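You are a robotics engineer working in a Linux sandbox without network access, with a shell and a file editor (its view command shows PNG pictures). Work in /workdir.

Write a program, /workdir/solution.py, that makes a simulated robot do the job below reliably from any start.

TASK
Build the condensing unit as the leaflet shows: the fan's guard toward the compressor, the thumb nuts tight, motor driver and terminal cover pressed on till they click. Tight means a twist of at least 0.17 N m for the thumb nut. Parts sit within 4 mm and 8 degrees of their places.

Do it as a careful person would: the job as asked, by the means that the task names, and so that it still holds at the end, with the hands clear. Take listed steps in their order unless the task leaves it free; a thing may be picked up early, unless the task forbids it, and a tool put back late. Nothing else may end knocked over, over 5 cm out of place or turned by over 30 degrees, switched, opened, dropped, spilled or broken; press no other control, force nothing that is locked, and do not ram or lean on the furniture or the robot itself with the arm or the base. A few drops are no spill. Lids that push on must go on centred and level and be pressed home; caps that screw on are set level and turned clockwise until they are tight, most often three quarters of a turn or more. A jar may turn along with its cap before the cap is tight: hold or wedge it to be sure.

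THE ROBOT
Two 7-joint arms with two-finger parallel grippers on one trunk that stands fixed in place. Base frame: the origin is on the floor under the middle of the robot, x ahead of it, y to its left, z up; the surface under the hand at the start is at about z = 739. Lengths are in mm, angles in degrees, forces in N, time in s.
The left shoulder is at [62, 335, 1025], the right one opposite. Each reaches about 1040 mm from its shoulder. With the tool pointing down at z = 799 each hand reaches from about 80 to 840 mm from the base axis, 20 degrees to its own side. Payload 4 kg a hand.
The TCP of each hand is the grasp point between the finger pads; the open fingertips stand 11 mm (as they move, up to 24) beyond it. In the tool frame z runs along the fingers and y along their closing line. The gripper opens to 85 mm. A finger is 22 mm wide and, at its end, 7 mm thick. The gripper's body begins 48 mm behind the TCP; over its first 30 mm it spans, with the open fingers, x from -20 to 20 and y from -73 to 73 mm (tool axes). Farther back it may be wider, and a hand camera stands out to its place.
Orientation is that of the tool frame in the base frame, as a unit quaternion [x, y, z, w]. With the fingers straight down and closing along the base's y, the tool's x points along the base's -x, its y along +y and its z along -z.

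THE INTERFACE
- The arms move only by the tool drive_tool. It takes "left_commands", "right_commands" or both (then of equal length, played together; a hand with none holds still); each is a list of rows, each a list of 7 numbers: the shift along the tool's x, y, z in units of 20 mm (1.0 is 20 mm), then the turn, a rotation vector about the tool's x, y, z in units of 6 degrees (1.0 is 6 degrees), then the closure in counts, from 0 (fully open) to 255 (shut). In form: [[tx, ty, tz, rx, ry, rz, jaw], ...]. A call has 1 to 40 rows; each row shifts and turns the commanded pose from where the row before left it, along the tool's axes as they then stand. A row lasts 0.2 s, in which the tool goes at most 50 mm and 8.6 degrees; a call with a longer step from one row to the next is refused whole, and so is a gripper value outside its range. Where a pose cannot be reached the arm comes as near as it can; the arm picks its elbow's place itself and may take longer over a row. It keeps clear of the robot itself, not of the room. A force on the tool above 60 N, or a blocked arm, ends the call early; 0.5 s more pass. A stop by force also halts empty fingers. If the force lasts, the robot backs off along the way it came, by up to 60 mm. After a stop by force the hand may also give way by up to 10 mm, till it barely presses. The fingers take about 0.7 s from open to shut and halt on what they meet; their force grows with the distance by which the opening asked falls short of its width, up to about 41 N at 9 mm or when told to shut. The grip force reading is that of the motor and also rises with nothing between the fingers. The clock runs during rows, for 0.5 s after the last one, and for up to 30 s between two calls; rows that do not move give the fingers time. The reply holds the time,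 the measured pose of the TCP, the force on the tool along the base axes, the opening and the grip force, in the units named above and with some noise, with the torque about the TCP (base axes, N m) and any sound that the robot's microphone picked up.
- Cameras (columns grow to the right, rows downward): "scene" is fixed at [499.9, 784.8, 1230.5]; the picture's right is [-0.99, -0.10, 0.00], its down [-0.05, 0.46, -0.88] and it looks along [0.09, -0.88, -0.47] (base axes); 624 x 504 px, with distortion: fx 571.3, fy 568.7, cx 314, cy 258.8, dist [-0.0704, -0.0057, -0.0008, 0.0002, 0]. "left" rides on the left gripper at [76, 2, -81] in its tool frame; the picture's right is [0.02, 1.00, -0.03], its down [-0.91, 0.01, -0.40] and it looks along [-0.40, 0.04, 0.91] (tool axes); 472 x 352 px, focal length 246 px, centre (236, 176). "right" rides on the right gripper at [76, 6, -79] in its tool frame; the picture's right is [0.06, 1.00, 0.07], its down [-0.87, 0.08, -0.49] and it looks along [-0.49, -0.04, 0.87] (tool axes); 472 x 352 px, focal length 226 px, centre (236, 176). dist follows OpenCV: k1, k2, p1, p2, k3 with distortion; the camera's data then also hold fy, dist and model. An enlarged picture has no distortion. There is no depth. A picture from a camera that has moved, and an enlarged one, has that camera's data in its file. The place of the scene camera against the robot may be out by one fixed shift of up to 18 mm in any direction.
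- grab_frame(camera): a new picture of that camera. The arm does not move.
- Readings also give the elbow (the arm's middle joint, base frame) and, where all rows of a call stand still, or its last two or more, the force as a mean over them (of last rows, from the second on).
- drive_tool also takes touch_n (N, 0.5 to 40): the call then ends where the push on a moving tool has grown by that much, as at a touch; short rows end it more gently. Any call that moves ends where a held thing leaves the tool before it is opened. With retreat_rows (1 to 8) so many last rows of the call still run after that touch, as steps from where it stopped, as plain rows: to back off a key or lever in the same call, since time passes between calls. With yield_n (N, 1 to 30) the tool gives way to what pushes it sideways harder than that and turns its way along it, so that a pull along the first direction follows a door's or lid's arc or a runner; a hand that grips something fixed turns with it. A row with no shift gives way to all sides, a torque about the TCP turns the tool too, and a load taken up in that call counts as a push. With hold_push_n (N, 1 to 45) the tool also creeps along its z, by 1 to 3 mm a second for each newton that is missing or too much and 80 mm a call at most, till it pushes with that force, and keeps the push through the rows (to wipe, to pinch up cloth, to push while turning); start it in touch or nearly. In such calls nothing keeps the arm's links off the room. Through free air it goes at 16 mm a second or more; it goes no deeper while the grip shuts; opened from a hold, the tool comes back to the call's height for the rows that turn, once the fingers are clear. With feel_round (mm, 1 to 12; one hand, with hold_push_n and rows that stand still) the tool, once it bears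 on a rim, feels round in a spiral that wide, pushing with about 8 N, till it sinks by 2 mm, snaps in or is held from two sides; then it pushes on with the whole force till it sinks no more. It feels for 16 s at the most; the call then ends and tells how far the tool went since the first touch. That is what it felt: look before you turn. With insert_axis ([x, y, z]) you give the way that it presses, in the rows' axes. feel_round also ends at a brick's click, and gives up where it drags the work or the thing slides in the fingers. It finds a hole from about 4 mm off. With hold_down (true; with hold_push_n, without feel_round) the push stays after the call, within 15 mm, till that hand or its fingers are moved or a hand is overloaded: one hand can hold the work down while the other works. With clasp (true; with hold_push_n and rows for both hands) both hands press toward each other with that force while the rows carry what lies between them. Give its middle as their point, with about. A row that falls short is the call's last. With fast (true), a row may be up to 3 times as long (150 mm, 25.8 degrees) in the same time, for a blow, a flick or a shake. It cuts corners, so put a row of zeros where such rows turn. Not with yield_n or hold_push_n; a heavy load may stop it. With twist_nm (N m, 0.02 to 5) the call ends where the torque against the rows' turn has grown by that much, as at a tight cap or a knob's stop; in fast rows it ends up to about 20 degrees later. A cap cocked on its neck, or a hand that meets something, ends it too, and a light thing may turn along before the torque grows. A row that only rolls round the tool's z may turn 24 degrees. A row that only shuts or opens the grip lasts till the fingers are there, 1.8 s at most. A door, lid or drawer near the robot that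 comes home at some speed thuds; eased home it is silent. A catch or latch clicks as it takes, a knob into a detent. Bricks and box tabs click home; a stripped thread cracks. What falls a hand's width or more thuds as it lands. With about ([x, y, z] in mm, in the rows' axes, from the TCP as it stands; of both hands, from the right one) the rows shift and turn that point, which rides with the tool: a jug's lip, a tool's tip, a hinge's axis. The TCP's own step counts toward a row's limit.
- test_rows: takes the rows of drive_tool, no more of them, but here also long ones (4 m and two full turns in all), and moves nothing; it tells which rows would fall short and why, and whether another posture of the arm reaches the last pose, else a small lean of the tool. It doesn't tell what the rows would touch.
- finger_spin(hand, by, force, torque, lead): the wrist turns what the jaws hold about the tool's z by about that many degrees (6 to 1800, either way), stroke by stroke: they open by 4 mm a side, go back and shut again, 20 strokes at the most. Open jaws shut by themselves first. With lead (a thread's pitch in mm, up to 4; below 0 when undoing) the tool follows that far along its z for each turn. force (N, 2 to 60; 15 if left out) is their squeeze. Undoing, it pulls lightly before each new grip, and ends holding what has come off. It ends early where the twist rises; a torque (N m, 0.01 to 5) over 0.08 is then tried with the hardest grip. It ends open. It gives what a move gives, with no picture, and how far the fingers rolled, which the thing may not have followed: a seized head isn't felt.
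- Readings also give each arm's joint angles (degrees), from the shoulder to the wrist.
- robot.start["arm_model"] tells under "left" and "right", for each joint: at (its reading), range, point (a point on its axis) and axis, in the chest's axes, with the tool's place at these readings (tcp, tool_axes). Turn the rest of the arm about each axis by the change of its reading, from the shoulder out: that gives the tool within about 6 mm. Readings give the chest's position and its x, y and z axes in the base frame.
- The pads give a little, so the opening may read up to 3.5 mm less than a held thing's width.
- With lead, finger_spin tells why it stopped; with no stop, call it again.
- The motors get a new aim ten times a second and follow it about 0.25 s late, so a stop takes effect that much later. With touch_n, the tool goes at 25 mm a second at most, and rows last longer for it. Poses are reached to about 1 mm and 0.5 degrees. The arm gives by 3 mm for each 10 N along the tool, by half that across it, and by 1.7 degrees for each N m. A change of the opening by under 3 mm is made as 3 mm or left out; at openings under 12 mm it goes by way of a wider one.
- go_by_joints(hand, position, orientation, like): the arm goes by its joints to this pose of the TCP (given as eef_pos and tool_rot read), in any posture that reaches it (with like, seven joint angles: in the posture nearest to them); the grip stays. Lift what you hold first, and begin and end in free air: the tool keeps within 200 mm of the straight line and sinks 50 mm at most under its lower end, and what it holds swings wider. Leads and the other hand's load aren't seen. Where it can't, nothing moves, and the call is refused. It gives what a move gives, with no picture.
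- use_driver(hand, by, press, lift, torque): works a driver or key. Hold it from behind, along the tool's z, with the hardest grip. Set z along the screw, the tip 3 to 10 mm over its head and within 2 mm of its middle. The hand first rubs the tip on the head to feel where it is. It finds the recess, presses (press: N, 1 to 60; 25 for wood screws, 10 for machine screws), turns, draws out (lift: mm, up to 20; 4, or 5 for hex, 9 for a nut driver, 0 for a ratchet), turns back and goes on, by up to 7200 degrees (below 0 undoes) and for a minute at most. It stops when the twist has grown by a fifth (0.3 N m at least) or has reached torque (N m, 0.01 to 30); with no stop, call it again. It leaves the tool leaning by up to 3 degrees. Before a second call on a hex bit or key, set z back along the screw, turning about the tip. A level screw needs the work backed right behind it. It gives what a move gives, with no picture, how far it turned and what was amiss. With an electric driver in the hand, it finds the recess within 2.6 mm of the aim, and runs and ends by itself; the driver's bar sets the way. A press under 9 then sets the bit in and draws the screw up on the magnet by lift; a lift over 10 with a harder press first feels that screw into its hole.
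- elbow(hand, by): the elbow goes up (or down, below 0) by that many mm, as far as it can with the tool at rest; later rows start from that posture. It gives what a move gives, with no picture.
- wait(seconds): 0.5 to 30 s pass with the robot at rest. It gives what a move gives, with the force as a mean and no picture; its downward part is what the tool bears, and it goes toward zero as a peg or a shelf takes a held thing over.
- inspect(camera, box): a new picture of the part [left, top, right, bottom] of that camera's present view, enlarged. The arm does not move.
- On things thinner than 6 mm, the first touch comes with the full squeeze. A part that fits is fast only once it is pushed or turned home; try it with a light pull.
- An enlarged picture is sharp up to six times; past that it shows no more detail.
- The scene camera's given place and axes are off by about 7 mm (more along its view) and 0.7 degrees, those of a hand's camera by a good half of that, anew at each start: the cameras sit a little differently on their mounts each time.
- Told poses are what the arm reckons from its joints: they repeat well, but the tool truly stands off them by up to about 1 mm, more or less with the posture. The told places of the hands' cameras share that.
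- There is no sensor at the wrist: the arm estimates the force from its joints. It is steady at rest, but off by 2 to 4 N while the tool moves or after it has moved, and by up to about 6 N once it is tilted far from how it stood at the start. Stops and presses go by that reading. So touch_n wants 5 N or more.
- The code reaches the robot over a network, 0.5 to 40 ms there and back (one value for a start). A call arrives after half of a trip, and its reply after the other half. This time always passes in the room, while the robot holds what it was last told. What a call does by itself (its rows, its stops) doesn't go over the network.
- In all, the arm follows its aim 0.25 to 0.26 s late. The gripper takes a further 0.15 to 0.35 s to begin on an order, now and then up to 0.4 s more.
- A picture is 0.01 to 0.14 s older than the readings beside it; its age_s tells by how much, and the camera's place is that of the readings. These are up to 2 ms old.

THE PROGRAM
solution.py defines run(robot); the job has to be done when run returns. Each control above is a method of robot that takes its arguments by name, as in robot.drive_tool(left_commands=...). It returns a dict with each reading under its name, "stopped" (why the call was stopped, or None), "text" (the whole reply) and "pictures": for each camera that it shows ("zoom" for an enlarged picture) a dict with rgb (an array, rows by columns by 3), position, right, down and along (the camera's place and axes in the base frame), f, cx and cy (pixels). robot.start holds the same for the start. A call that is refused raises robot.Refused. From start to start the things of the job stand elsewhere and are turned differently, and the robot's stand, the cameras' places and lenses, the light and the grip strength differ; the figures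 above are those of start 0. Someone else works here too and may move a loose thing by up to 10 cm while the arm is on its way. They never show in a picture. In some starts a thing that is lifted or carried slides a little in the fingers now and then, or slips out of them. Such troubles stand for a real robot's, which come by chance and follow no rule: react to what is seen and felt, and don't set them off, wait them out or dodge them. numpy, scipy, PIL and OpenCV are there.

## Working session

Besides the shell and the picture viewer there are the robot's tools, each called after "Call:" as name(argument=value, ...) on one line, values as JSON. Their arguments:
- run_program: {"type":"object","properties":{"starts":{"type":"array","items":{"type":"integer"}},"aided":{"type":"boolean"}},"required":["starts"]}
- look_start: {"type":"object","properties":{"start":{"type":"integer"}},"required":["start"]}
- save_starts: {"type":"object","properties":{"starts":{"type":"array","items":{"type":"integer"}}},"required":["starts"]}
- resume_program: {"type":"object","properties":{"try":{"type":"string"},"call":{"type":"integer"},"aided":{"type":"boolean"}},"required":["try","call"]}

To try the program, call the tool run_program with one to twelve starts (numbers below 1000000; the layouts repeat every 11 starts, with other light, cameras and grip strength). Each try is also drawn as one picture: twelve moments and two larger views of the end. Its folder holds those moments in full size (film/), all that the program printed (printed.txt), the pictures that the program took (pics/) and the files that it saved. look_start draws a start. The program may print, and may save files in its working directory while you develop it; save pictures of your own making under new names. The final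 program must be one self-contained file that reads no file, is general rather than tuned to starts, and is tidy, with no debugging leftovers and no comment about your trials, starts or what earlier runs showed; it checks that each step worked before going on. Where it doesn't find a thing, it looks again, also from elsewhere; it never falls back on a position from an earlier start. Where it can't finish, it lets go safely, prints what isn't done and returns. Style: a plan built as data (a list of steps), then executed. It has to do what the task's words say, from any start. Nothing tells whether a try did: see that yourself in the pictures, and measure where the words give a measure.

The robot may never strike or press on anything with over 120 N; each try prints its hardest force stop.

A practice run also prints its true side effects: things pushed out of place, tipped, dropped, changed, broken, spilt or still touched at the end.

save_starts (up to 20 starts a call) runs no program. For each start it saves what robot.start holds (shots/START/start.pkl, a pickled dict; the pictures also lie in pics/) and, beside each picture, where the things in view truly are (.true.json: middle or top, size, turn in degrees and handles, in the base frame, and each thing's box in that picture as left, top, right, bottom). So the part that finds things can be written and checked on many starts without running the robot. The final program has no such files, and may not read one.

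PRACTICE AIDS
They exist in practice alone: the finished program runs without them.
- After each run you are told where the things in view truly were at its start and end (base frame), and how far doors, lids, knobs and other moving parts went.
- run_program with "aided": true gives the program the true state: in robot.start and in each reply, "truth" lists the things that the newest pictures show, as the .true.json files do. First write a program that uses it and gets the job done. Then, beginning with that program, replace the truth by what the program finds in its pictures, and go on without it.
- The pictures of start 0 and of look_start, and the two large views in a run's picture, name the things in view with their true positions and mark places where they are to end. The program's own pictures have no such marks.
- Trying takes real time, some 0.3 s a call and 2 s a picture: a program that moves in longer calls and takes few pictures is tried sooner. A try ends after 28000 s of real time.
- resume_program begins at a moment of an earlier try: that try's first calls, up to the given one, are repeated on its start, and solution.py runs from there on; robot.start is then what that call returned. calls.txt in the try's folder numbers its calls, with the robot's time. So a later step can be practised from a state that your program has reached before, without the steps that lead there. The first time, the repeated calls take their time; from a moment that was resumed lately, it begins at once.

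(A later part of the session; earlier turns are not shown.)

```bash
cd /workdir && wc -l src/* dev/*.py dev/*.sh && cat src/00_head.py src/01_dev.py src/10_geometry.py
```

```text
    23 src/00_head.py
    38 src/01_dev.py
   181 src/10_geometry.py
   214 src/20_models.py
   105 src/30_view.py
    97 src/35_fit.py
   112 src/37_colour.py
   201 src/40_arm.py
   175 src/50_bench.py
   165 src/55_search.py
    84 src/60_grips.py
   274 src/70_skills.py
    75 src/80_plan.py
    84 dev/ba.py
   108 dev/base.py
    26 dev/cal0.py
     4 dev/ed.py
    11 dev/h.py
     6 dev/h2.py
    10 dev/lg.py
    62 dev/lib.py
    12 dev/mosaic.py
     1 dev/notight.py
    16 dev/plan_test.py
   123 dev/pmodels.py
     6 dev/reset.py
    64 dev/seed.py
    12 dev/sheet.py
    10 dev/snaps.py
     3 dev/st.py
     3 dev/state.py
    19 dev/survey.py
    16 dev/t.py
    16 dev/t2.py
    16 dev/t3.py
    12 dev/top.py
    13 dev/tr.py
    27 dev/x1.py
    32 dev/x2.py
    23 dev/x3.py
    15 dev/x4.py
    16 dev/x_cal.py
     5 dev/build.sh
  2515 total
"""Builds the condensing unit of the leaflet with two arms and their hand cameras.

Every part has a mesh, which is fitted to the edges in enlarged pictures: on the bench, in the hand and in its seat.
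PLAN lists the steps; each one is checked by sight, touch or sound before the next begins.
Lengths are in mm and angles in degrees. Meshes and seats are drawn at one nominal size and scaled to what is seen.
"""
import itertools
import re
from contextlib import suppress
from dataclasses import dataclass
from functools import lru_cache
from operator import itemgetter

import cv2
import numpy as np
from scipy.spatial import cKDTree
from scipy.spatial.transform import Rotation

UP = np.array([0.0, 0.0, 1.0])


class Trouble(Exception):
    """A step did not go as it should."""
import pickle, os, time  # DEV
np.set_printoptions(precision=2, suppress=True, linewidth=200)  # DEV
COUNT = [0, 0]  # DEV
def dev(*a): print(f"[{COUNT[1]}]", *[round(float(x), 2) if isinstance(x, (float, np.floating)) else x for x in a], flush=True, file=open('dev.txt', 'a') if os.path.exists('log.txt') else None)  # DEV
def snap(tag, views, items, others=(), seed=None):  # DEV
    if not os.path.exists('printed.txt'): return  # DEV
    os.makedirs('snaps', exist_ok=True); ims = []; COUNT[0] += 1  # DEV
    for v in views:  # DEV
        im = np.clip(255 * (v.rgb[:, :, ::-1] / 255) ** .8, 0, 255).astype(np.uint8).copy()  # DEV
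        for mesh, T in items:  # DEV
            loc, n, rim = v.trace(mesh, T, others, 3)  # DEV
            for p, r in zip(np.rint(v.project(carry(T, loc))).astype(int), rim): im[p[1], p[0]] = (255, 0, 255) if r else (0, 220, 0)  # DEV
        cv2.putText(im, f'{COUNT[0]} [{COUNT[1]}] {tag}', (5, 15), 0, .5, (0, 0, 255), 1); ims.append(im)  # DEV
    cv2.imwrite(f'snaps/{COUNT[0]:03d}_{COUNT[1]}_{tag.replace(" ", "_")}.png', np.hstack(ims))  # DEV
    names = {id(k.mesh): n for n, k in globals().items() if isinstance(k, Kind)}  # DEV
    pickle.dump(dict(views=[pack(v) for v in views], items=[(names.get(id(m)), T) for m, T in items], others=[(names.get(id(m)), T) for m, T in others], seed=seed), open(f'snaps/{COUNT[0]:03d}.pkl', 'wb'))  # DEV
class Spy:  # DEV
    def __init__(s, robot): s.robot = robot; s.start = robot.start; s.Refused = robot.Refused; s.log = open('log.txt', 'w'); s.truth = robot.start.get('truth')  # DEV
    def __getattr__(s, name):  # DEV
        def call(**k):  # DEV
            r = getattr(s.robot, name)(**k); COUNT[1] += 1; s.truth = r.get('truth')  # DEV
            if s.truth: pickle.dump((COUNT[1], name, s.truth), open('truth.pkl', 'ab'))  # DEV
            a = k.get('hand') or k.get('camera') or ('left' if 'left_commands' in k else 'right')  # DEV
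            extra = [l for l in r['text'].split('\n') if not l.startswith(('left_', 'right_', 'chest', 't:', 'left joints', 'right joints'))]  # DEV
            print(COUNT[1], name, {x: (len(y) if x.endswith('commands') else y) for x, y in k.items()}, *[r.get(x) for x in ('t', a + '_eef_pos', a + '_ft_force', a + '_wrist_torque', a + '_finger_gap', a + '_finger_force', a + '_joint angles') if x in r], extra if name != 'inspect' else '', file=s.log, flush=True)  # DEV
            return r  # DEV
        return call  # DEV
def pack(v): return dict(frame=v.frame, f=v.f, centre=v.centre, png=cv2.imencode('.png', v.rgb.astype(np.uint8))[1], tool=v.covers[0][1], gap=v.gap)  # DEV
STATE = None; T0 = time.time()  # DEV
def checkpoint(bench, todo):  # DEV
    dev('==', todo[0][0], round(time.time() - T0)); names = {id(k): n for n, k in globals().items() if isinstance(k, Kind)}  # DEV
    os.makedirs('states', exist_ok=True); pickle.dump((todo[0][0], bench.level, bench.scale, [(names[id(t.kind)], t.frame, t.built, t.clicked) for t in bench.things], [(a.correction, a.opening) for a in bench.arms]), open(f'states/{COUNT[1]}.pkl', 'wb'))  # DEV
def resume(bench, todo):  # DEV
    if STATE is None: return todo  # DEV
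    name, bench.level, bench.scale, things, arms = STATE  # DEV
    bench.things = [Thing(globals()[n], *rest) for n, *rest in things]  # DEV
    for a, (c, o) in zip(bench.arms, arms): a.correction, a.opening = c, o  # DEV
    return todo[[s[0] for s in todo].index(name):]  # DEV


# ---------------------------------------------------------------- geometry

def pose(at=(0, 0, 0), yaw=0.0, pitch=0.0, roll=0.0):
    """A 4 x 4 frame: turned about z, then about its y, then about its x."""
    angles = np.radians([yaw, pitch, roll])
    (cz, cy, cx), (sz, sy, sx) = np.cos(angles), np.sin(angles)
    return np.array([[cz * cy, cz * sy * sx - sz * cx, cz * sy * cx + sz * sx, at[0]],
                     [sz * cy, sz * sy * sx + cz * cx, sz * sy * cx - cz * sx, at[1]],
                     [-sy, cy * sx, cy * cx, at[2]],
                     [0, 0, 0, 1.0]])


def twist(vector):
    """The frame of a shift (mm) and a rotation vector (degrees)."""
    frame = pose(vector[:3])
    frame[:3, :3] = Rotation.from_rotvec(vector[3:6], degrees=True).as_matrix()
    return frame


def untwist(frame):
    return np.r_[frame[:3, 3], Rotation.from_matrix(frame[:3, :3]).as_rotvec(degrees=True)]


def inv(frame):
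    return np.linalg.inv(frame)


def carry(frame, points):
    return np.asarray(points, float) @ frame[:3, :3].T + frame[:3, 3]


def sized(frame, scale):
    return frame * [scale, scale, scale, 1]


def scale_of(frame):
    return norm(frame[:3, 0])


def rigid(frame):
    return sized(frame, 1 / scale_of(frame))


def raised(frame, by):
    return pose((0, 0, by)) @ frame


def turned(frame, yaw, about=(0, 0, 0)):
    """The frame, turned about the vertical through one of its points."""
    pivot = carry(frame, about)
    return pose(pivot, yaw) @ pose(-pivot) @ frame


def unit(vectors):
    return vectors / (np.linalg.norm(vectors, axis=-1, keepdims=True) + 1e-12)


def norm(vector):
    return float(np.linalg.norm(vector))


def heading(vector):
    return float(np.degrees(np.arctan2(vector[1], vector[0])))


def wrap(angle, period=360.0):
    return (angle + period / 2) % period - period / 2


def tilt_of(frame):
    return float(np.degrees(np.arccos(np.clip(frame[2, 2] / scale_of(frame), -1, 1))))


def lathe(profile, colours, frame=np.eye(4), sides=32):
    """A loft of circles; the profile lists (radius, height) from the bottom, round the outside, to the top."""
    a = np.linspace(0, 2 * np.pi, sides, endpoint=False)
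    return carry(frame, [np.c_[r * np.cos(a), r * np.sin(a), np.full(sides, z)] for r, z in profile]), colours


def oblong(profile, colours, frame=np.eye(4)):
    """A loft of rectangles; the profile lists (half length, half width, height)."""
    return carry(frame, [[(x, y, z), (-x, y, z), (-x, -y, z), (x, -y, z)] for x, y, z in profile]), colours


def block(x, y, bottom, top, colour, frame=np.eye(4)):
    return oblong([(0, 0, bottom), (x, y, bottom), (x, y, top), (0, 0, top)], colour, frame)


def bevelled(x, y, top, bevel, colour):
    def ring(a, b, cut, z):
        return [(sx * u, sy * v, z) for sx, sy in ((1, 1), (-1, 1), (-1, -1), (1, -1))
                for u, v in ((a, b - cut), (a - cut, b))[::sx * sy]]

    face = (x - bevel, y - bevel, 0.05)
    return np.array([ring(0, 0, 0, 0), ring(*face, 0), ring(x, y, bevel, bevel), ring(x, y, bevel, top - bevel),
                     ring(*face, top), ring(0, 0, 0, top)], float), colour


def prism(outline, bottom, top, colour, frame=np.eye(4)):
    outline = np.asarray(outline, float)
    middle = np.zeros_like(outline) + outline.mean(0)
    layers = [(middle, bottom), (outline, bottom), (outline, top), (middle, top)]
    return carry(frame, [np.c_[ring, np.full(len(ring), z)] for ring, z in layers]), colour


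def tube(path, radius, colour):
    """A round tube along a path of (x, z) points."""
    path = np.asarray(path, float)
    legs = unit(np.diff(path, axis=0))
    ways = np.r_[legs[:1], legs[:-1] + legs[1:], legs[-1:]]
    return np.array([lathe([(radius, 0)], colour, pose((x, 0, z), pitch=heading(way[::-1])), 20)[0][0]
                     for (x, z), way in zip(path, ways)]), colour


class Mesh:
    """Coloured four-sided faces and the edges between them, made from lofts."""

    def __init__(self, *lofts):
        quads, colours, edges, sides = [], [], [], []
        for rings, colour in lofts:
            bands, count = len(rings) - 1, rings.shape[1]
            names = colour.split()
            ahead = np.roll(rings, -1, 1)
            index = len(colours) + np.arange(bands * count).reshape(bands, count)
            quads.append(np.stack([rings[:-1], ahead[:-1], ahead[1:], rings[1:]], 2).reshape(-1, 4, 3))
            colours += [names[min(band, len(names) - 1)] for band in range(bands) for _ in range(count)]
            edges += [np.stack([rings[:-1], rings[1:]], 2), np.stack([rings[1:-1], ahead[1:-1]], 2)]
            sides += [np.stack([index, np.roll(index, 1, 1)], 2), np.stack([index[:-1], index[1:]], 2)]
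        self.quads = q = np.concatenate(quads)
        self.colours = np.array(colours)
        self.edges = np.concatenate([e.reshape(-1, 2, 3) for e in edges])
        self.sides = np.concatenate([s.reshape(-1, 2) for s in sides])
        spans = np.cross(q[:, 2] - q[:, 0], q[:, 3] - q[:, 1]) / 2
        self.normals, self.areas, self.centres = unit(spans), np.linalg.norm(spans, axis=1), q.mean(1)
        one, other = self.sides.T
        bent = (self.normals[one] * self.normals[other]).sum(1) < 0.8
        self.creased = bent | (self.colours[one] != self.colours[other])
        self.low, self.high = q.min((0, 1)), q.max((0, 1))
        self.corners = np.array(list(itertools.product(*zip(self.low, self.high))))
        self.middle = (self.low + self.high) / 2

    def facing(self, eye):
        return ((eye - self.centres) * self.normals).sum(1) > 0

    def scatter(self, count):
        """Points spread over the surface, and the faces that they lie on."""
        faces = np.searchsorted(np.cumsum(self.areas), (np.arange(count) + 0.5) / count * self.areas.sum())
        u, v = ((np.arange(count)[:, None] * step + 0.5) % 1 for step in (0.7548777, 0.5698403))
        a, b, c, d = self.quads[faces].transpose(1, 0, 2)
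        return (a + u * (b - a)) * (1 - v) + (d + u * (c - d)) * v, faces

    def hides(self, eye, points, margin=0.4):
        """Which points lie behind the surface as seen from the eye."""
        hidden = np.zeros(len(points), bool)
        rays = points - eye
        with np.errstate(divide="ignore", invalid="ignore"):
            spans = np.sort([(self.low - eye) / rays, (self.high - eye) / rays], axis=0)
        near = np.flatnonzero(np.maximum(spans[0].max(1), 0) < np.minimum(spans[1].min(1), 1))
        front = self.facing(eye)
        if len(near) and front.any():
            quads, normals, ways = self.quads[front] - eye, self.normals[front], unit(rays[near])
            walls = unit(np.cross(np.roll(quads, -1, 1), quads)).astype(np.float32)
            inside = np.ones((len(near), len(quads)), bool)
            for k in range(4):
                inside &= ways.astype(np.float32) @ walls[:, k].T >= -1e-7
            ray, face = np.nonzero(inside)
            depth = (quads[face, 0] * normals[face]).sum(1) / np.minimum((ways[ray] * normals[face]).sum(1), -1e-9)
            hidden[near[ray[depth < np.linalg.norm(rays[near[ray]], axis=1) - margin]]] = True
        return hidden

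    def outline(self, eye, spacing):
        """Evenly spaced places (edge, share of its length) on the creases and the silhouette."""
        one, other = self.facing(eye)[self.sides.T]
        edges = np.flatnonzero((one != other) | (self.creased & one))
        lengths = np.linalg.norm(np.diff(self.edges[edges], axis=1)[:, 0], axis=1)
        ends = np.cumsum(lengths)
        along = np.arange(spacing / 2, lengths.sum(), spacing)
        k = np.searchsorted(ends, along)
        return edges[k], 1 - (ends[k] - along) / lengths[k], (one != other)[edges[k]]
```

```bash
cd /workdir && cat src/20_models.py
```

```text
# ---------------------------------------------------------------- the parts and the hand

COMPRESSOR_SEAT = pose((78, 18, 28))
FEET = [pose(yaw=angle) @ pose((62, 0, 0)) for angle in (120, 0, 240)]
STUDS = [(COMPRESSOR_SEAT @ foot)[:2, 3] for foot in FEET]
SLOT = pose((-75, 20, 0))
RING = pose((-22, -68, 0))


def port(x, y, top, neck):
    return lathe([(5, top - 12 - neck), (5, top - 14), (7.6, top - 12), (7.6, top), (5.7, top), (4.5, top - 1.3),
                  (4.5, top - 10), (0, top - 10)], "copper", pose((x, y, 0)), 24)


def pan_mesh():
    def cup(bore, frame):
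        return lathe([(bore + 3, 12), (bore + 3, 32), (bore + 1.3, 32), (bore, 29), (bore, 12), (bore - 1, 12)],
                     "grey", frame)

    def walls(x, y, top, colour, frame):
        shape = [(4, 12), (3, 12), (3, top - 0.3), (1.5, top), (0, top - 3), (0, 12), (-1, 12)]
        return oblong([(x + out, y + out, z) for out, z in shape], colour, frame)

    studs = [lathe([(3.95, 12), (3.95, 41.4), (2.75, 43), (0, 43)], "grey", pose((x, y, 0)), 16) for x, y in STUDS]
    return Mesh(bevelled(160, 100, 12, 2.6, "white"), *studs,
                cup(11.7, pose((-109, 80, 0))), cup(11.7, pose((-109, -40, 0))), cup(20.8, RING),
                walls(13.3, 46.8, 30, "grey", SLOT), walls(35.5, 13.5, 20, "black", pose((112, -76, 0))),
                block(40, 8, 11, 12.1, "blue", pose((-100, -86, 0))))


def mount_mesh():
    return Mesh(lathe([(4.45, 0), (13.85, 0), (13.85, 5), (12.4, 8), (13.85, 11), (13.85, 16), (4.45, 16), (4.45, 0),
                       (5, 0)], "black"))


def nut_mesh():
    return Mesh(lathe([(4, 0), (7, 0), (7, 5), (11.8, 5), (11.8, 14.6), (10.6, 16), (4, 16), (4, 0), (5, 0)], "yellow"))


def cover_mesh():
    return Mesh(lathe([(0, 15), (9.6, 15), (9.6, 0), (12.65, 0), (12.65, 16.8), (11.45, 18), (0, 18)], "yellow"))


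def receiver_mesh():
    return Mesh(lathe([(0, 0), (20, 0), (20, 89), (16, 100), (5, 106)], "red"), port(0, 0, 130, 12))


def compressor_mesh():
    eyes = [lathe([(4.5, 0), (11.7, 0), (11.7, 4), (4.5, 4), (4.5, 0), (5, 0)], "black", foot, 24) for foot in FEET]
    legs = [prism([(-47, -19.1), (-5.5, -10.1), (-5.5, 10.1), (-47, 19.1)], 0, 4, "black", foot) for foot in FEET]
    return Mesh(*eyes, *legs, port(-16, 8, 114, 22),
                lathe([(0, 2), (27.9, 2), (27.9, 67), (28.4, 68.3), (28.4, 73), (25, 82), (0, 83)], "black"),
                lathe([(9, 80), (9, 91.2), (8, 92.2), (0, 92.2)], "yellow", pose((11, -6, 0))),
                lathe([(0, 18), (4, 18), (11.3, 24), (11.3, 66), (4, 72), (4, 82), (5, 82), (5, 87.3), (4, 88.3),
                       (0, 88.3)], "black black black black copper blue", pose((20, 34.6, 0)), 24))


def driver_mesh():
    fins = [block(0.85, 12, 37, 50, "grey", pose((x, 0, 0))) for x in np.linspace(-32, 32, 13)]
    return Mesh(bevelled(35, 13, 34, 2, "blue"), block(33, 12, 34, 37, "grey"),
                block(25, 13.1, 13.8, 27.2, "white"), *fins)


def condenser_mesh():
    headers = [lathe([(0, 0), (11, 0), (11, 116), (7.6, 116), (7.6, 130), (5.7, 130), (4.5, 128.7), (4.5, 120),
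                      (0, 120)], "grey grey grey copper", pose((0, y, 0)), 24) for y in (-60, 60)]
    return Mesh(*headers, block(8.9, 55, 24.5, 113.6, "grey"))


def pipe_mesh(span, radius, length, colour):
    bend = [(span / 2 - 16.4 * t * t, 34 - 16.4 * (1 - t) ** 2) for t in np.linspace(0, 1, 7)]
    half = [(span / 2, 0), *bend]
    return Mesh(tube([(-x, z) for x, z in half] + half[::-1], 3.95, "copper"),
                lathe([(3.95, -length - 7), (radius, -length), (radius, length), (3.95, length + 7)], colour,
                      pose((0, 0, 34), pitch=90), 24))


@dataclass
class Handle:
    """Where the fingers can take a part."""
    at: tuple
    width: float            # between the pads
    depth: float            # how far past its middle the fingertips go
    bearings: tuple = (0,)  # where the hand's camera may be, seen from the part
    leans: tuple = (0,)     # sideways leans of the hand that it allows
    squeeze: float = 12     # how far under the width the jaws are told to go


@dataclass(eq=False)
class Kind:
    """A kind of thing."""
    name: str
    mesh: Mesh
    period: float               # the turn after which it looks the same, 0 if it is round
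    handles: tuple = ()
    rests: tuple = ((0, 0),)    # how it can rest on the bench, the best way first: tipped by how much, and which way
    pegs: tuple = ((0, 0, 0),)  # the points that have to meet the seat
    flip: float = 360           # the roll after which it looks the same
    weight: float = 0           # N, where it matters

    def __post_init__(self):
        self.points = self.mesh.scatter(int(min(self.mesh.areas.sum() / 14, 7000)))[0]
        self.turns = np.array([pose(self.mesh.middle * UP, yaw, roll=roll) @ pose(-self.mesh.middle * UP)
                               for roll in np.arange(0, 360, self.flip) for yaw in np.arange(0, 360, self.period or 15)])

    def bottom(self, frame):
        return carry(frame, self.mesh.quads)[..., 2].min()

    def stance(self, scale, tip=0, way=0):
        """Its frame when it rests on the origin, tipped like that."""
        frame = sized(pose(pitch=tip) @ pose(yaw=-way), scale) @ pose(-self.mesh.middle * UP)
        return raised(frame, -self.bottom(frame))

    def period_in(self, frame):
        """The turn about the vertical after which it looks the same."""
        return self.period if abs(tilt_of(frame) - 90) > 85 else 360


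ANY_WAY = (0, 0), (90, 0), (180, 0)
EIGHTHS = 0, -22.5, 22.5, -45, 45

PAN = Kind("base pan", pan_mesh(), 360)
BOARD = Kind("parts board", Mesh(block(90, 120, 0, 15, "wood")), 180)
MOUNT = Kind("mount", mount_mesh(), 0, (Handle((0, 0, 11), 27, 8, squeeze=5),), ANY_WAY[:2], flip=180)
NUT = Kind("thumb nut", nut_mesh(), 0, (Handle((0, 0, 12), 24.5, 8), Handle((0, 0, 7), 24.5, 6.5)), (*ANY_WAY, (45, 0)))
COVER = Kind("terminal cover", cover_mesh(), 0, (Handle((0, 0, 13), 25.3, 7), Handle((0, 0, 6), 25.3, 8)), ANY_WAY)
COMPRESSOR = Kind("compressor", compressor_mesh(), 360,
                  (Handle((0, 0, 66), 56, 14, (*range(15, 106, 15), *range(195, 286, 15))),),
                  ((0, 0), (102, 180), (102, 300), (92, 45), (92, 75)), tuple(foot[:3, 3] for foot in FEET), weight=7)
DRIVER = Kind("motor driver", driver_mesh(), 180, (Handle((0, 0, 30), 26, 14), Handle((0, 0, 22), 70, 9, (90,))),
              (*ANY_WAY, (90, 90)), ((-35, 0, 0), (35, 0, 0)))
FAN = Kind("fan", Mesh(block(12.5, 46, 0, 92, "black")), 360, (Handle((0, 0, 78), 25, 18, (90, 270)),), ANY_WAY[:2],
           ((0, -46, 0), (0, 46, 0)), flip=90)
RECEIVER = Kind("receiver", receiver_mesh(), 0, (Handle((0, 0, 84), 40, 12),), ANY_WAY[:2])
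CONDENSER = Kind("condenser", condenser_mesh(), 180, (Handle((0, 0, 107), 18, 12, (90,)), Handle((0, 60, 124), 15.2, 6.5),
                                                     Handle((0, -60, 124), 15.2, 6.5)),
                 ANY_WAY[:2], ((0, -60, 0), (0, 60, 0)))
LIQUID_PIPE = Kind("liquid pipe", pipe_mesh(91.4, 10.9, 20, "black"), 180,
                   (Handle((0, 0, 34), 21, 14, leans=EIGHTHS), Handle((45.7, 0, 11), 7.5, 6, (0, 180))),
                   ((90, 90),), ((-45.7, 0, 0), (45.7, 0, 0)))
DISCHARGE_PIPE = Kind("discharge pipe", pipe_mesh(179.3, 8.9, 28, "copper"), 180,
                      (Handle((0, 0, 34), 17.5, 14, leans=EIGHTHS), Handle((89.65, 0, 11), 7.5, 6, (0, 180))),
                      ((90, 90),), ((-89.65, 0, 0), (89.65, 0, 0)))

WIDE = 85.0


def fingertip(gap):
    """How far the fingertips stand beyond the TCP; they swing on links."""
    return np.sqrt(57.5 ** 2 - (gap / 2 - 5.5) ** 2) - 32.8


def pads_mesh(gap):
    tip, arc = fingertip(gap), np.radians(np.linspace(0, 90, 5))
    half = [(11, tip - 37.5), *zip(6.1 + 4.9 * np.cos(arc), tip - 4.9 + 4.9 * np.sin(arc))]
    outline = half + [(-x, z) for x, z in half[::-1]]
    rings = [np.array([(x, -gap / 2 - y, z) for x, z in outline]) for y in (0.1, 2.05, 6.7)]
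    rings = [0 * rings[0] + rings[0].mean(0), *rings, 0 * rings[-1] + rings[-1].mean(0)]
    return Mesh(*[(carry(pose(yaw=yaw), rings), "black black grey") for yaw in (0, 180)])


@lru_cache(maxsize=None)
def fingers_mesh(gap, pads=True):
    """What the fingers hide from the hand's camera."""
    tip, y, lofts = fingertip(gap), gap / 2, []
    for side in (pose(), pose(yaw=180)):
        links = [(y + 1, tip - 40), (5, -85), (75, -90), (y + 33, tip - 46), (y + 10, tip - 37)]
        lofts += [block(8, 4, tip - 45, tip - 5, "black", side @ pose((0, y + 10.6, 0))),
                  prism(links, -16, 16, "black", side @ pose(yaw=90, roll=90))]
        if pads:
            lofts.append(block(12, 4.2, tip - 38, tip + 0.8, "black", side @ pose((0, y + 3.4, 0))))
    return Mesh(*lofts)


def hand_boxes(gap):
    """Boxes round the half of the hand with y above 0, as their low and high corners."""
    tip, y = fingertip(gap), gap / 2
    return np.array([[(-11, y, tip - 38), (11, y + 7, tip + 1)],
                     [(-7, y + 7, tip - 38), (7, y + 14, tip - 5)],
                     [(-14, y + 1, tip - 50), (14, y + 16, tip - 37)],
                     [(-15, y, tip - 60), (15, y + 33, tip - 43)],
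                     [(-18, y / 2 + 4, -60), (18, y / 2 + 50, tip - 60)],
                     [(-20, 0, -95), (20, 30, -48)],
                     [(-16, 0, -95), (16, y / 4 + 63, -58)],
                     [(-56, 0, -122), (0, 22, -82)],
                     [(30, 0, -128), (106, 21, -76)],
                     [(0, 0, -170), (74, 48, -140)],
                     [(-42, 0, -330), (42, 42, -95)]]).transpose(1, 0, 2)


@lru_cache(maxsize=None)
def hand_points(gap):
    """Points all over the hand, 40 mm apart at the most."""
    grids = [[np.linspace(low, high, int((high - low) / 40) + 2) for low, high in box]
             for box in hand_boxes(gap).transpose(1, 2, 0)[1:]]
    return np.r_[np.unique(pads_mesh(gap).quads.reshape(-1, 3), axis=0),
                 [(x, side * y, z) for grid in grids for x, y, z, side in itertools.product(*grid, (1, -1))]]


def hand_mesh(gap):
    return Mesh(*[block(*(high - low)[:2] / 2, low[2], high[2], "black", pose((low + high) * (0.5, side / 2, 0)))
                  for low, high in zip(*hand_boxes(gap)) for side in (1, -1)])


def hand_clearance(tool, gap, points):
    """The least distance from the hand to any of the points, up to 40 mm."""
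    local = carry(inv(tool), points)
    local[:, 1] = np.abs(local[:, 1])
    local = local[(local[:, 2] < 65) & (local[:, 1] < 115) & (np.abs(local[:, 0] - 25) < 120), None]
    low, high = hand_boxes(gap)
    outside = np.maximum(np.maximum(low - local, local - high), 0)
    return float(np.sqrt((outside ** 2).sum(2).min(initial=1600)))
```

```bash
cd /workdir && cat src/30_view.py src/35_fit.py
```

```text
# ---------------------------------------------------------------- pictures

class View:
    """A picture, its camera's frame, and the (mesh, frame) pairs that rode in front of that camera."""

    def __init__(self, picture, correction=np.eye(4), covers=()):
        frame = pose(picture["position"])
        axes = np.array([picture["right"], picture["down"], picture["along"]]).T
        frame[:3, :3] = Rotation.from_matrix(axes).as_matrix()
        self.frame = frame @ correction
        self.f = picture["f"]
        self.centre = np.array([picture["cx"], picture["cy"]]) - 0.5
        self.rgb = np.asarray(picture["rgb"], np.float32)
        self.size = np.array(self.rgb.shape[1::-1])
        self.covers = list(covers)
        self.maps = {}
        self.gap = getattr(View, "last", 85)  # DEV

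    @property
    def eye(self):
        return self.frame[:3, 3]

    def depth(self, points):
        return np.maximum((points - self.eye) @ self.frame[:3, 2], 1.0)

    def project(self, points):
        local = (points - self.eye) @ self.frame[:3, :3]
        return self.centre + self.f * local[..., :2] / np.maximum(local[..., 2:], 1.0)

    def rays(self, pixels):
        flat = (np.asarray(pixels, float) - self.centre) / self.f
        return flat @ self.frame[:3, :2].T + self.frame[:3, 2]

    def on_level(self, pixels, z):
        rays = self.rays(pixels)
        return self.eye + rays * (z - self.eye[2]) / np.minimum(rays[..., 2:], -1e-3)

    def brightness(self, points):
        pixels = self.project(points)[None].astype(np.float32)
        return cv2.remap(self.rgb, pixels, None, cv2.INTER_LINEAR)[0].mean(1)

    def holds(self, pixels, border=3):
        return ((pixels >= border) & (pixels <= self.size - 1 - border)).all(-1)

    def shows(self, points, solids):
        shown = self.holds(self.project(points))
        for mesh, frame in [*solids, *self.covers]:
            back = inv(frame)
            shown[shown] = ~mesh.hides(carry(back, self.eye), carry(back, points[shown]))
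        return shown

    def trace(self, mesh, frame, others=(), spacing=5.0):
        """The visible edge points of a mesh: own coordinates, normals in the picture, silhouette or not."""
        step = spacing * self.depth(carry(frame, mesh.middle)) / self.f
        edges, share, rim = mesh.outline(carry(inv(frame), self.eye), max(step, 0.4))
        start, end = mesh.edges[edges].transpose(1, 0, 2)
        local = start + (end - start) * share[:, None]
        points = carry(frame, local)
        way = self.project(carry(frame, local + 0.1 * unit(end - start))) - self.project(points)
        keep = self.shows(points, [(mesh, frame), *others])
        keep &= np.linalg.norm(way, axis=1) > 0.02 * self.f / self.depth(points)
        self.traced = edges[keep], share[keep]  # DEV
        return local[keep], unit(way[keep])[:, ::-1] * [1, -1], rim[keep]

    def steps(self, pixels, normals, reach):
        """The colour steps along each normal: their offsets (px) and heights, 0 where there is none."""
        offsets = np.arange(-reach - 2, reach + 3)
        line = pixels[:, None] + offsets[:, None] * normals[:, None]
        aside = normals[:, None, ::-1] * [1, -1]
        profile = sum(cv2.remap(self.rgb, (line + k * aside).astype(np.float32), None, cv2.INTER_LINEAR,
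                                borderMode=cv2.BORDER_REPLICATE) for k in (-2, -1, 0, 1, 2)) / 5
        slope = np.linalg.norm(profile[:, 2:] - profile[:, :-2], axis=2)
        before, here, after = slope[:, :-2], slope[:, 1:-1], slope[:, 2:]
        peak = (here >= before) & (here > after)
        shift = 0.5 * (before - after) / np.minimum(before - 2 * here + after, -1e-6)
        return offsets[2:-2] + shift * peak, here * peak / (40 + profile[:, 2:-2].mean(2)) * 140

    def match(self, points, normals, doubt):
        """Pairs edge points with steps about `doubt` mm away: planes through the eye, and their weights."""
        pixels = self.project(points)
        spread = np.maximum(doubt * self.f / self.depth(points), 1.0)[:, None]
        offsets, heights = self.steps(pixels, normals, int(min(2.5 * spread.max(), 60)) + 1)
        trust = np.maximum(heights - 7, 0) / (heights + 25)
        best = np.arange(len(points)), (trust * np.exp(-0.5 * (offsets / spread) ** 2)).argmax(1)
        found = pixels + offsets[best][:, None] * normals
        planes = unit(np.cross(self.rays(found), self.rays(found + normals[:, ::-1] * [1, -1])))
        return planes, trust[best]

    def edge_map(self, blur):
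        """For eight directions, how clear an edge lies within about `blur` px of each pixel."""
        blur = int(np.clip(round(blur), 1, 12))
        if blur not in self.maps:
            smooth = cv2.GaussianBlur(self.rgb, (0, 0), 0.8)
            gx, gy = (cv2.Sobel(smooth, -1, *d) / 4 for d in ((1, 0), (0, 1)))
            xx, yy, xy = (gx * gx).sum(2), (gy * gy).sum(2), (gx * gy).sum(2)
            height = np.sqrt(xx + yy) / (40 + smooth.mean(2)) * 140
            trust = np.maximum(height - 6, 0) / (height + 30)
            double = np.arctan2(2 * xy, xx - yy)
            disc = cv2.getStructuringElement(cv2.MORPH_ELLIPSE, (blur | 1, blur | 1))
            layers = [trust * np.maximum(np.cos(double - k * np.float32(np.pi / 4)), 0) ** 3 for k in range(8)]
            layers = np.array([cv2.GaussianBlur(cv2.dilate(layer, disc), (0, 0), blur / 2) for layer in layers])
            self.maps[blur] = (layers - 0.7 * layers.mean(0)).astype(np.float16)
        return self.maps[blur]


def seek(mesh, frames, views, others, radius, step):
    """Slides the mesh over the level from each frame; gives (score, frame) for each, the best first."""
    line = np.arange(-np.ceil(radius / step), np.ceil(radius / step) + 1) * step
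    shifts = np.array([(x, y, 0) for x in line for y in line if np.hypot(x, y) <= radius + step])
    found = []
    for frame in frames:
        scores, weight = np.zeros(len(shifts)), 20.0
        for view in views:
            blur = step * view.f / view.depth(carry(frame, mesh.middle))
            local, normals, rim = view.trace(mesh, frame, others, 6)
            pixels = np.rint(view.project(carry(frame, local) + shifts[:, None])).astype(int)
            u, v = np.clip(pixels, 0, view.size - 1).transpose(2, 0, 1)
            ways = np.rint(np.arctan2(normals[:, 1], normals[:, 0]) * 8 / np.pi).astype(int) % 8
            weights = np.where(rim, 1, 0.5)
            scores += (view.edge_map(blur)[ways, v, u] * view.holds(pixels)) @ weights
            weight += weights.sum()
        found.append((scores.max() / weight, pose(shifts[scores.argmax()]) @ frame))
    return sorted(found, key=itemgetter(0), reverse=True)


def fit(mesh, frame, views, others, slack, doubts=(1.5, 1, 0.6, 0.4, 0.3), pivot=None):
    """Moves a mesh onto the edges in the views.

    slack is how far it is likely to be off in shift (3), turn (3) and size (percent), in the pivot's frame.
    """
    pivot = pose(carry(frame, mesh.middle * (slack[6] == 0))) if pivot is None else pivot
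    stiffness = np.diag(1 / np.maximum(slack, 1e-3) ** 2)
    rest, moved = inv(pivot) @ frame, np.zeros(7)
    for doubt in doubts:
        traces = [(view, *view.trace(mesh, frame, others)) for view in views]
        for _ in range(2):
            normal, pull = stiffness.copy(), stiffness @ moved
            for view, local, normals, rim in traces:
                if len(local):
                    points = carry(frame, local)
                    planes, trust = view.match(points, normals, doubt)
                    misses = ((points - view.eye) * planes).sum(1)
                    noise = np.hypot(0.5 * view.depth(points) / view.f, 0.08)
                    weights = trust * np.where(rim, 0.2, 0.1) / noise ** 2
                    weights /= (1 + (misses / np.maximum(1.5 * noise, doubt / 1.5)) ** 2) ** 2
                    planes, arms = planes @ pivot[:3, :3], carry(inv(pivot), points) - moved[:3]
                    slopes = np.c_[planes, np.radians(np.cross(arms, planes)), (arms * planes).sum(1) / 100]
                    normal += slopes.T @ (slopes * weights[:, None])
                    pull += slopes.T @ (misses * weights)
            moved -= np.linalg.solve(normal, pull)
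            frame = pivot @ sized(twist(moved), 1 + moved[6] / 100) @ rest
    return frame


def support(mesh, frame, views, others):
    """The share of the mesh's visible edges that the views show where they should be."""
    hits, total = 0.0, 5.0
    for view in views:
        local, normals, rim = view.trace(mesh, frame, others, 4)
        if len(local):
            points = carry(frame, local)
            offsets, heights = view.steps(view.project(points), normals, 5)
            near = np.abs(offsets) < 0.6 + 0.3 * (view.f / view.depth(points))[:, None]
            weights = np.where(rim, 1, 0.4)
            hits += weights @ (near & (heights > 11)).any(1)
            total += weights.sum()
    return hits / total


def locate(kind, frames, views, others, radius, turn):
    """Where a resting thing is, within `radius` mm and `turn` degrees of one of the frames: (support, frame)."""
    mesh = kind.mesh
    reach = np.linalg.norm((mesh.corners - mesh.middle) @ frames[0][:2, :3].T, axis=1).max()
    for step in [10] * (radius > 50) + [min(radius / 8, 4)] * (radius > 8) + [min(0.4 + reach / 300, 0.8)]:
        notch = np.degrees(1.5 * step / reach)
        yaws = np.arange(-np.ceil(turn / notch), np.ceil(turn / notch) + 1) * notch
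        frames = [turned(frame, yaw, mesh.middle * UP) for frame in frames for yaw in yaws
                  if abs(yaw) <= (kind.period_in(frame) + notch) / 2]
        frames = [frame for _, frame in seek(mesh, frames, views, others, radius, step)[:3]]
        radius, turn = max(7, 1.5 * step), notch / 2
    tipped = tilt_of(frames[0]) > 0.01
    slack = np.multiply((2, 2, 1, 2, 2, 3, 0), (1, 1, tipped, tipped, tipped, 1, 0))
    return best_of(mesh, [fit(mesh, frame, views, others, slack, (0.8, 0.5, 0.3)) for frame in frames[:2]], views, others)


def roam(mesh, frames, views, others, slack, rounds, pivot=None):
    """Fits a mesh from each of the frames, and then from random nudges of the best fit so far: (support, frame)."""
    def settle(frame):
        return fit(mesh, frame, views, others, (*slack, 0), (slack[0] / 2, slack[0] / 3, 1, 0.6, 0.3), pivot)

    best = best_of(mesh, map(settle, frames), views, others)
    for nudge in np.random.default_rng(0).normal(0, slack, (rounds, 6)):
        about = pose(carry(best[1], mesh.middle)) if pivot is None else pivot
        frame = settle(about @ twist(nudge) @ inv(about) @ best[1])
        best = max(best, (support(mesh, frame, views, others), frame), key=itemgetter(0))
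    return best


def best_of(mesh, frames, views, others):
    return max(((support(mesh, frame, views, others), frame) for frame in frames), key=itemgetter(0))
```

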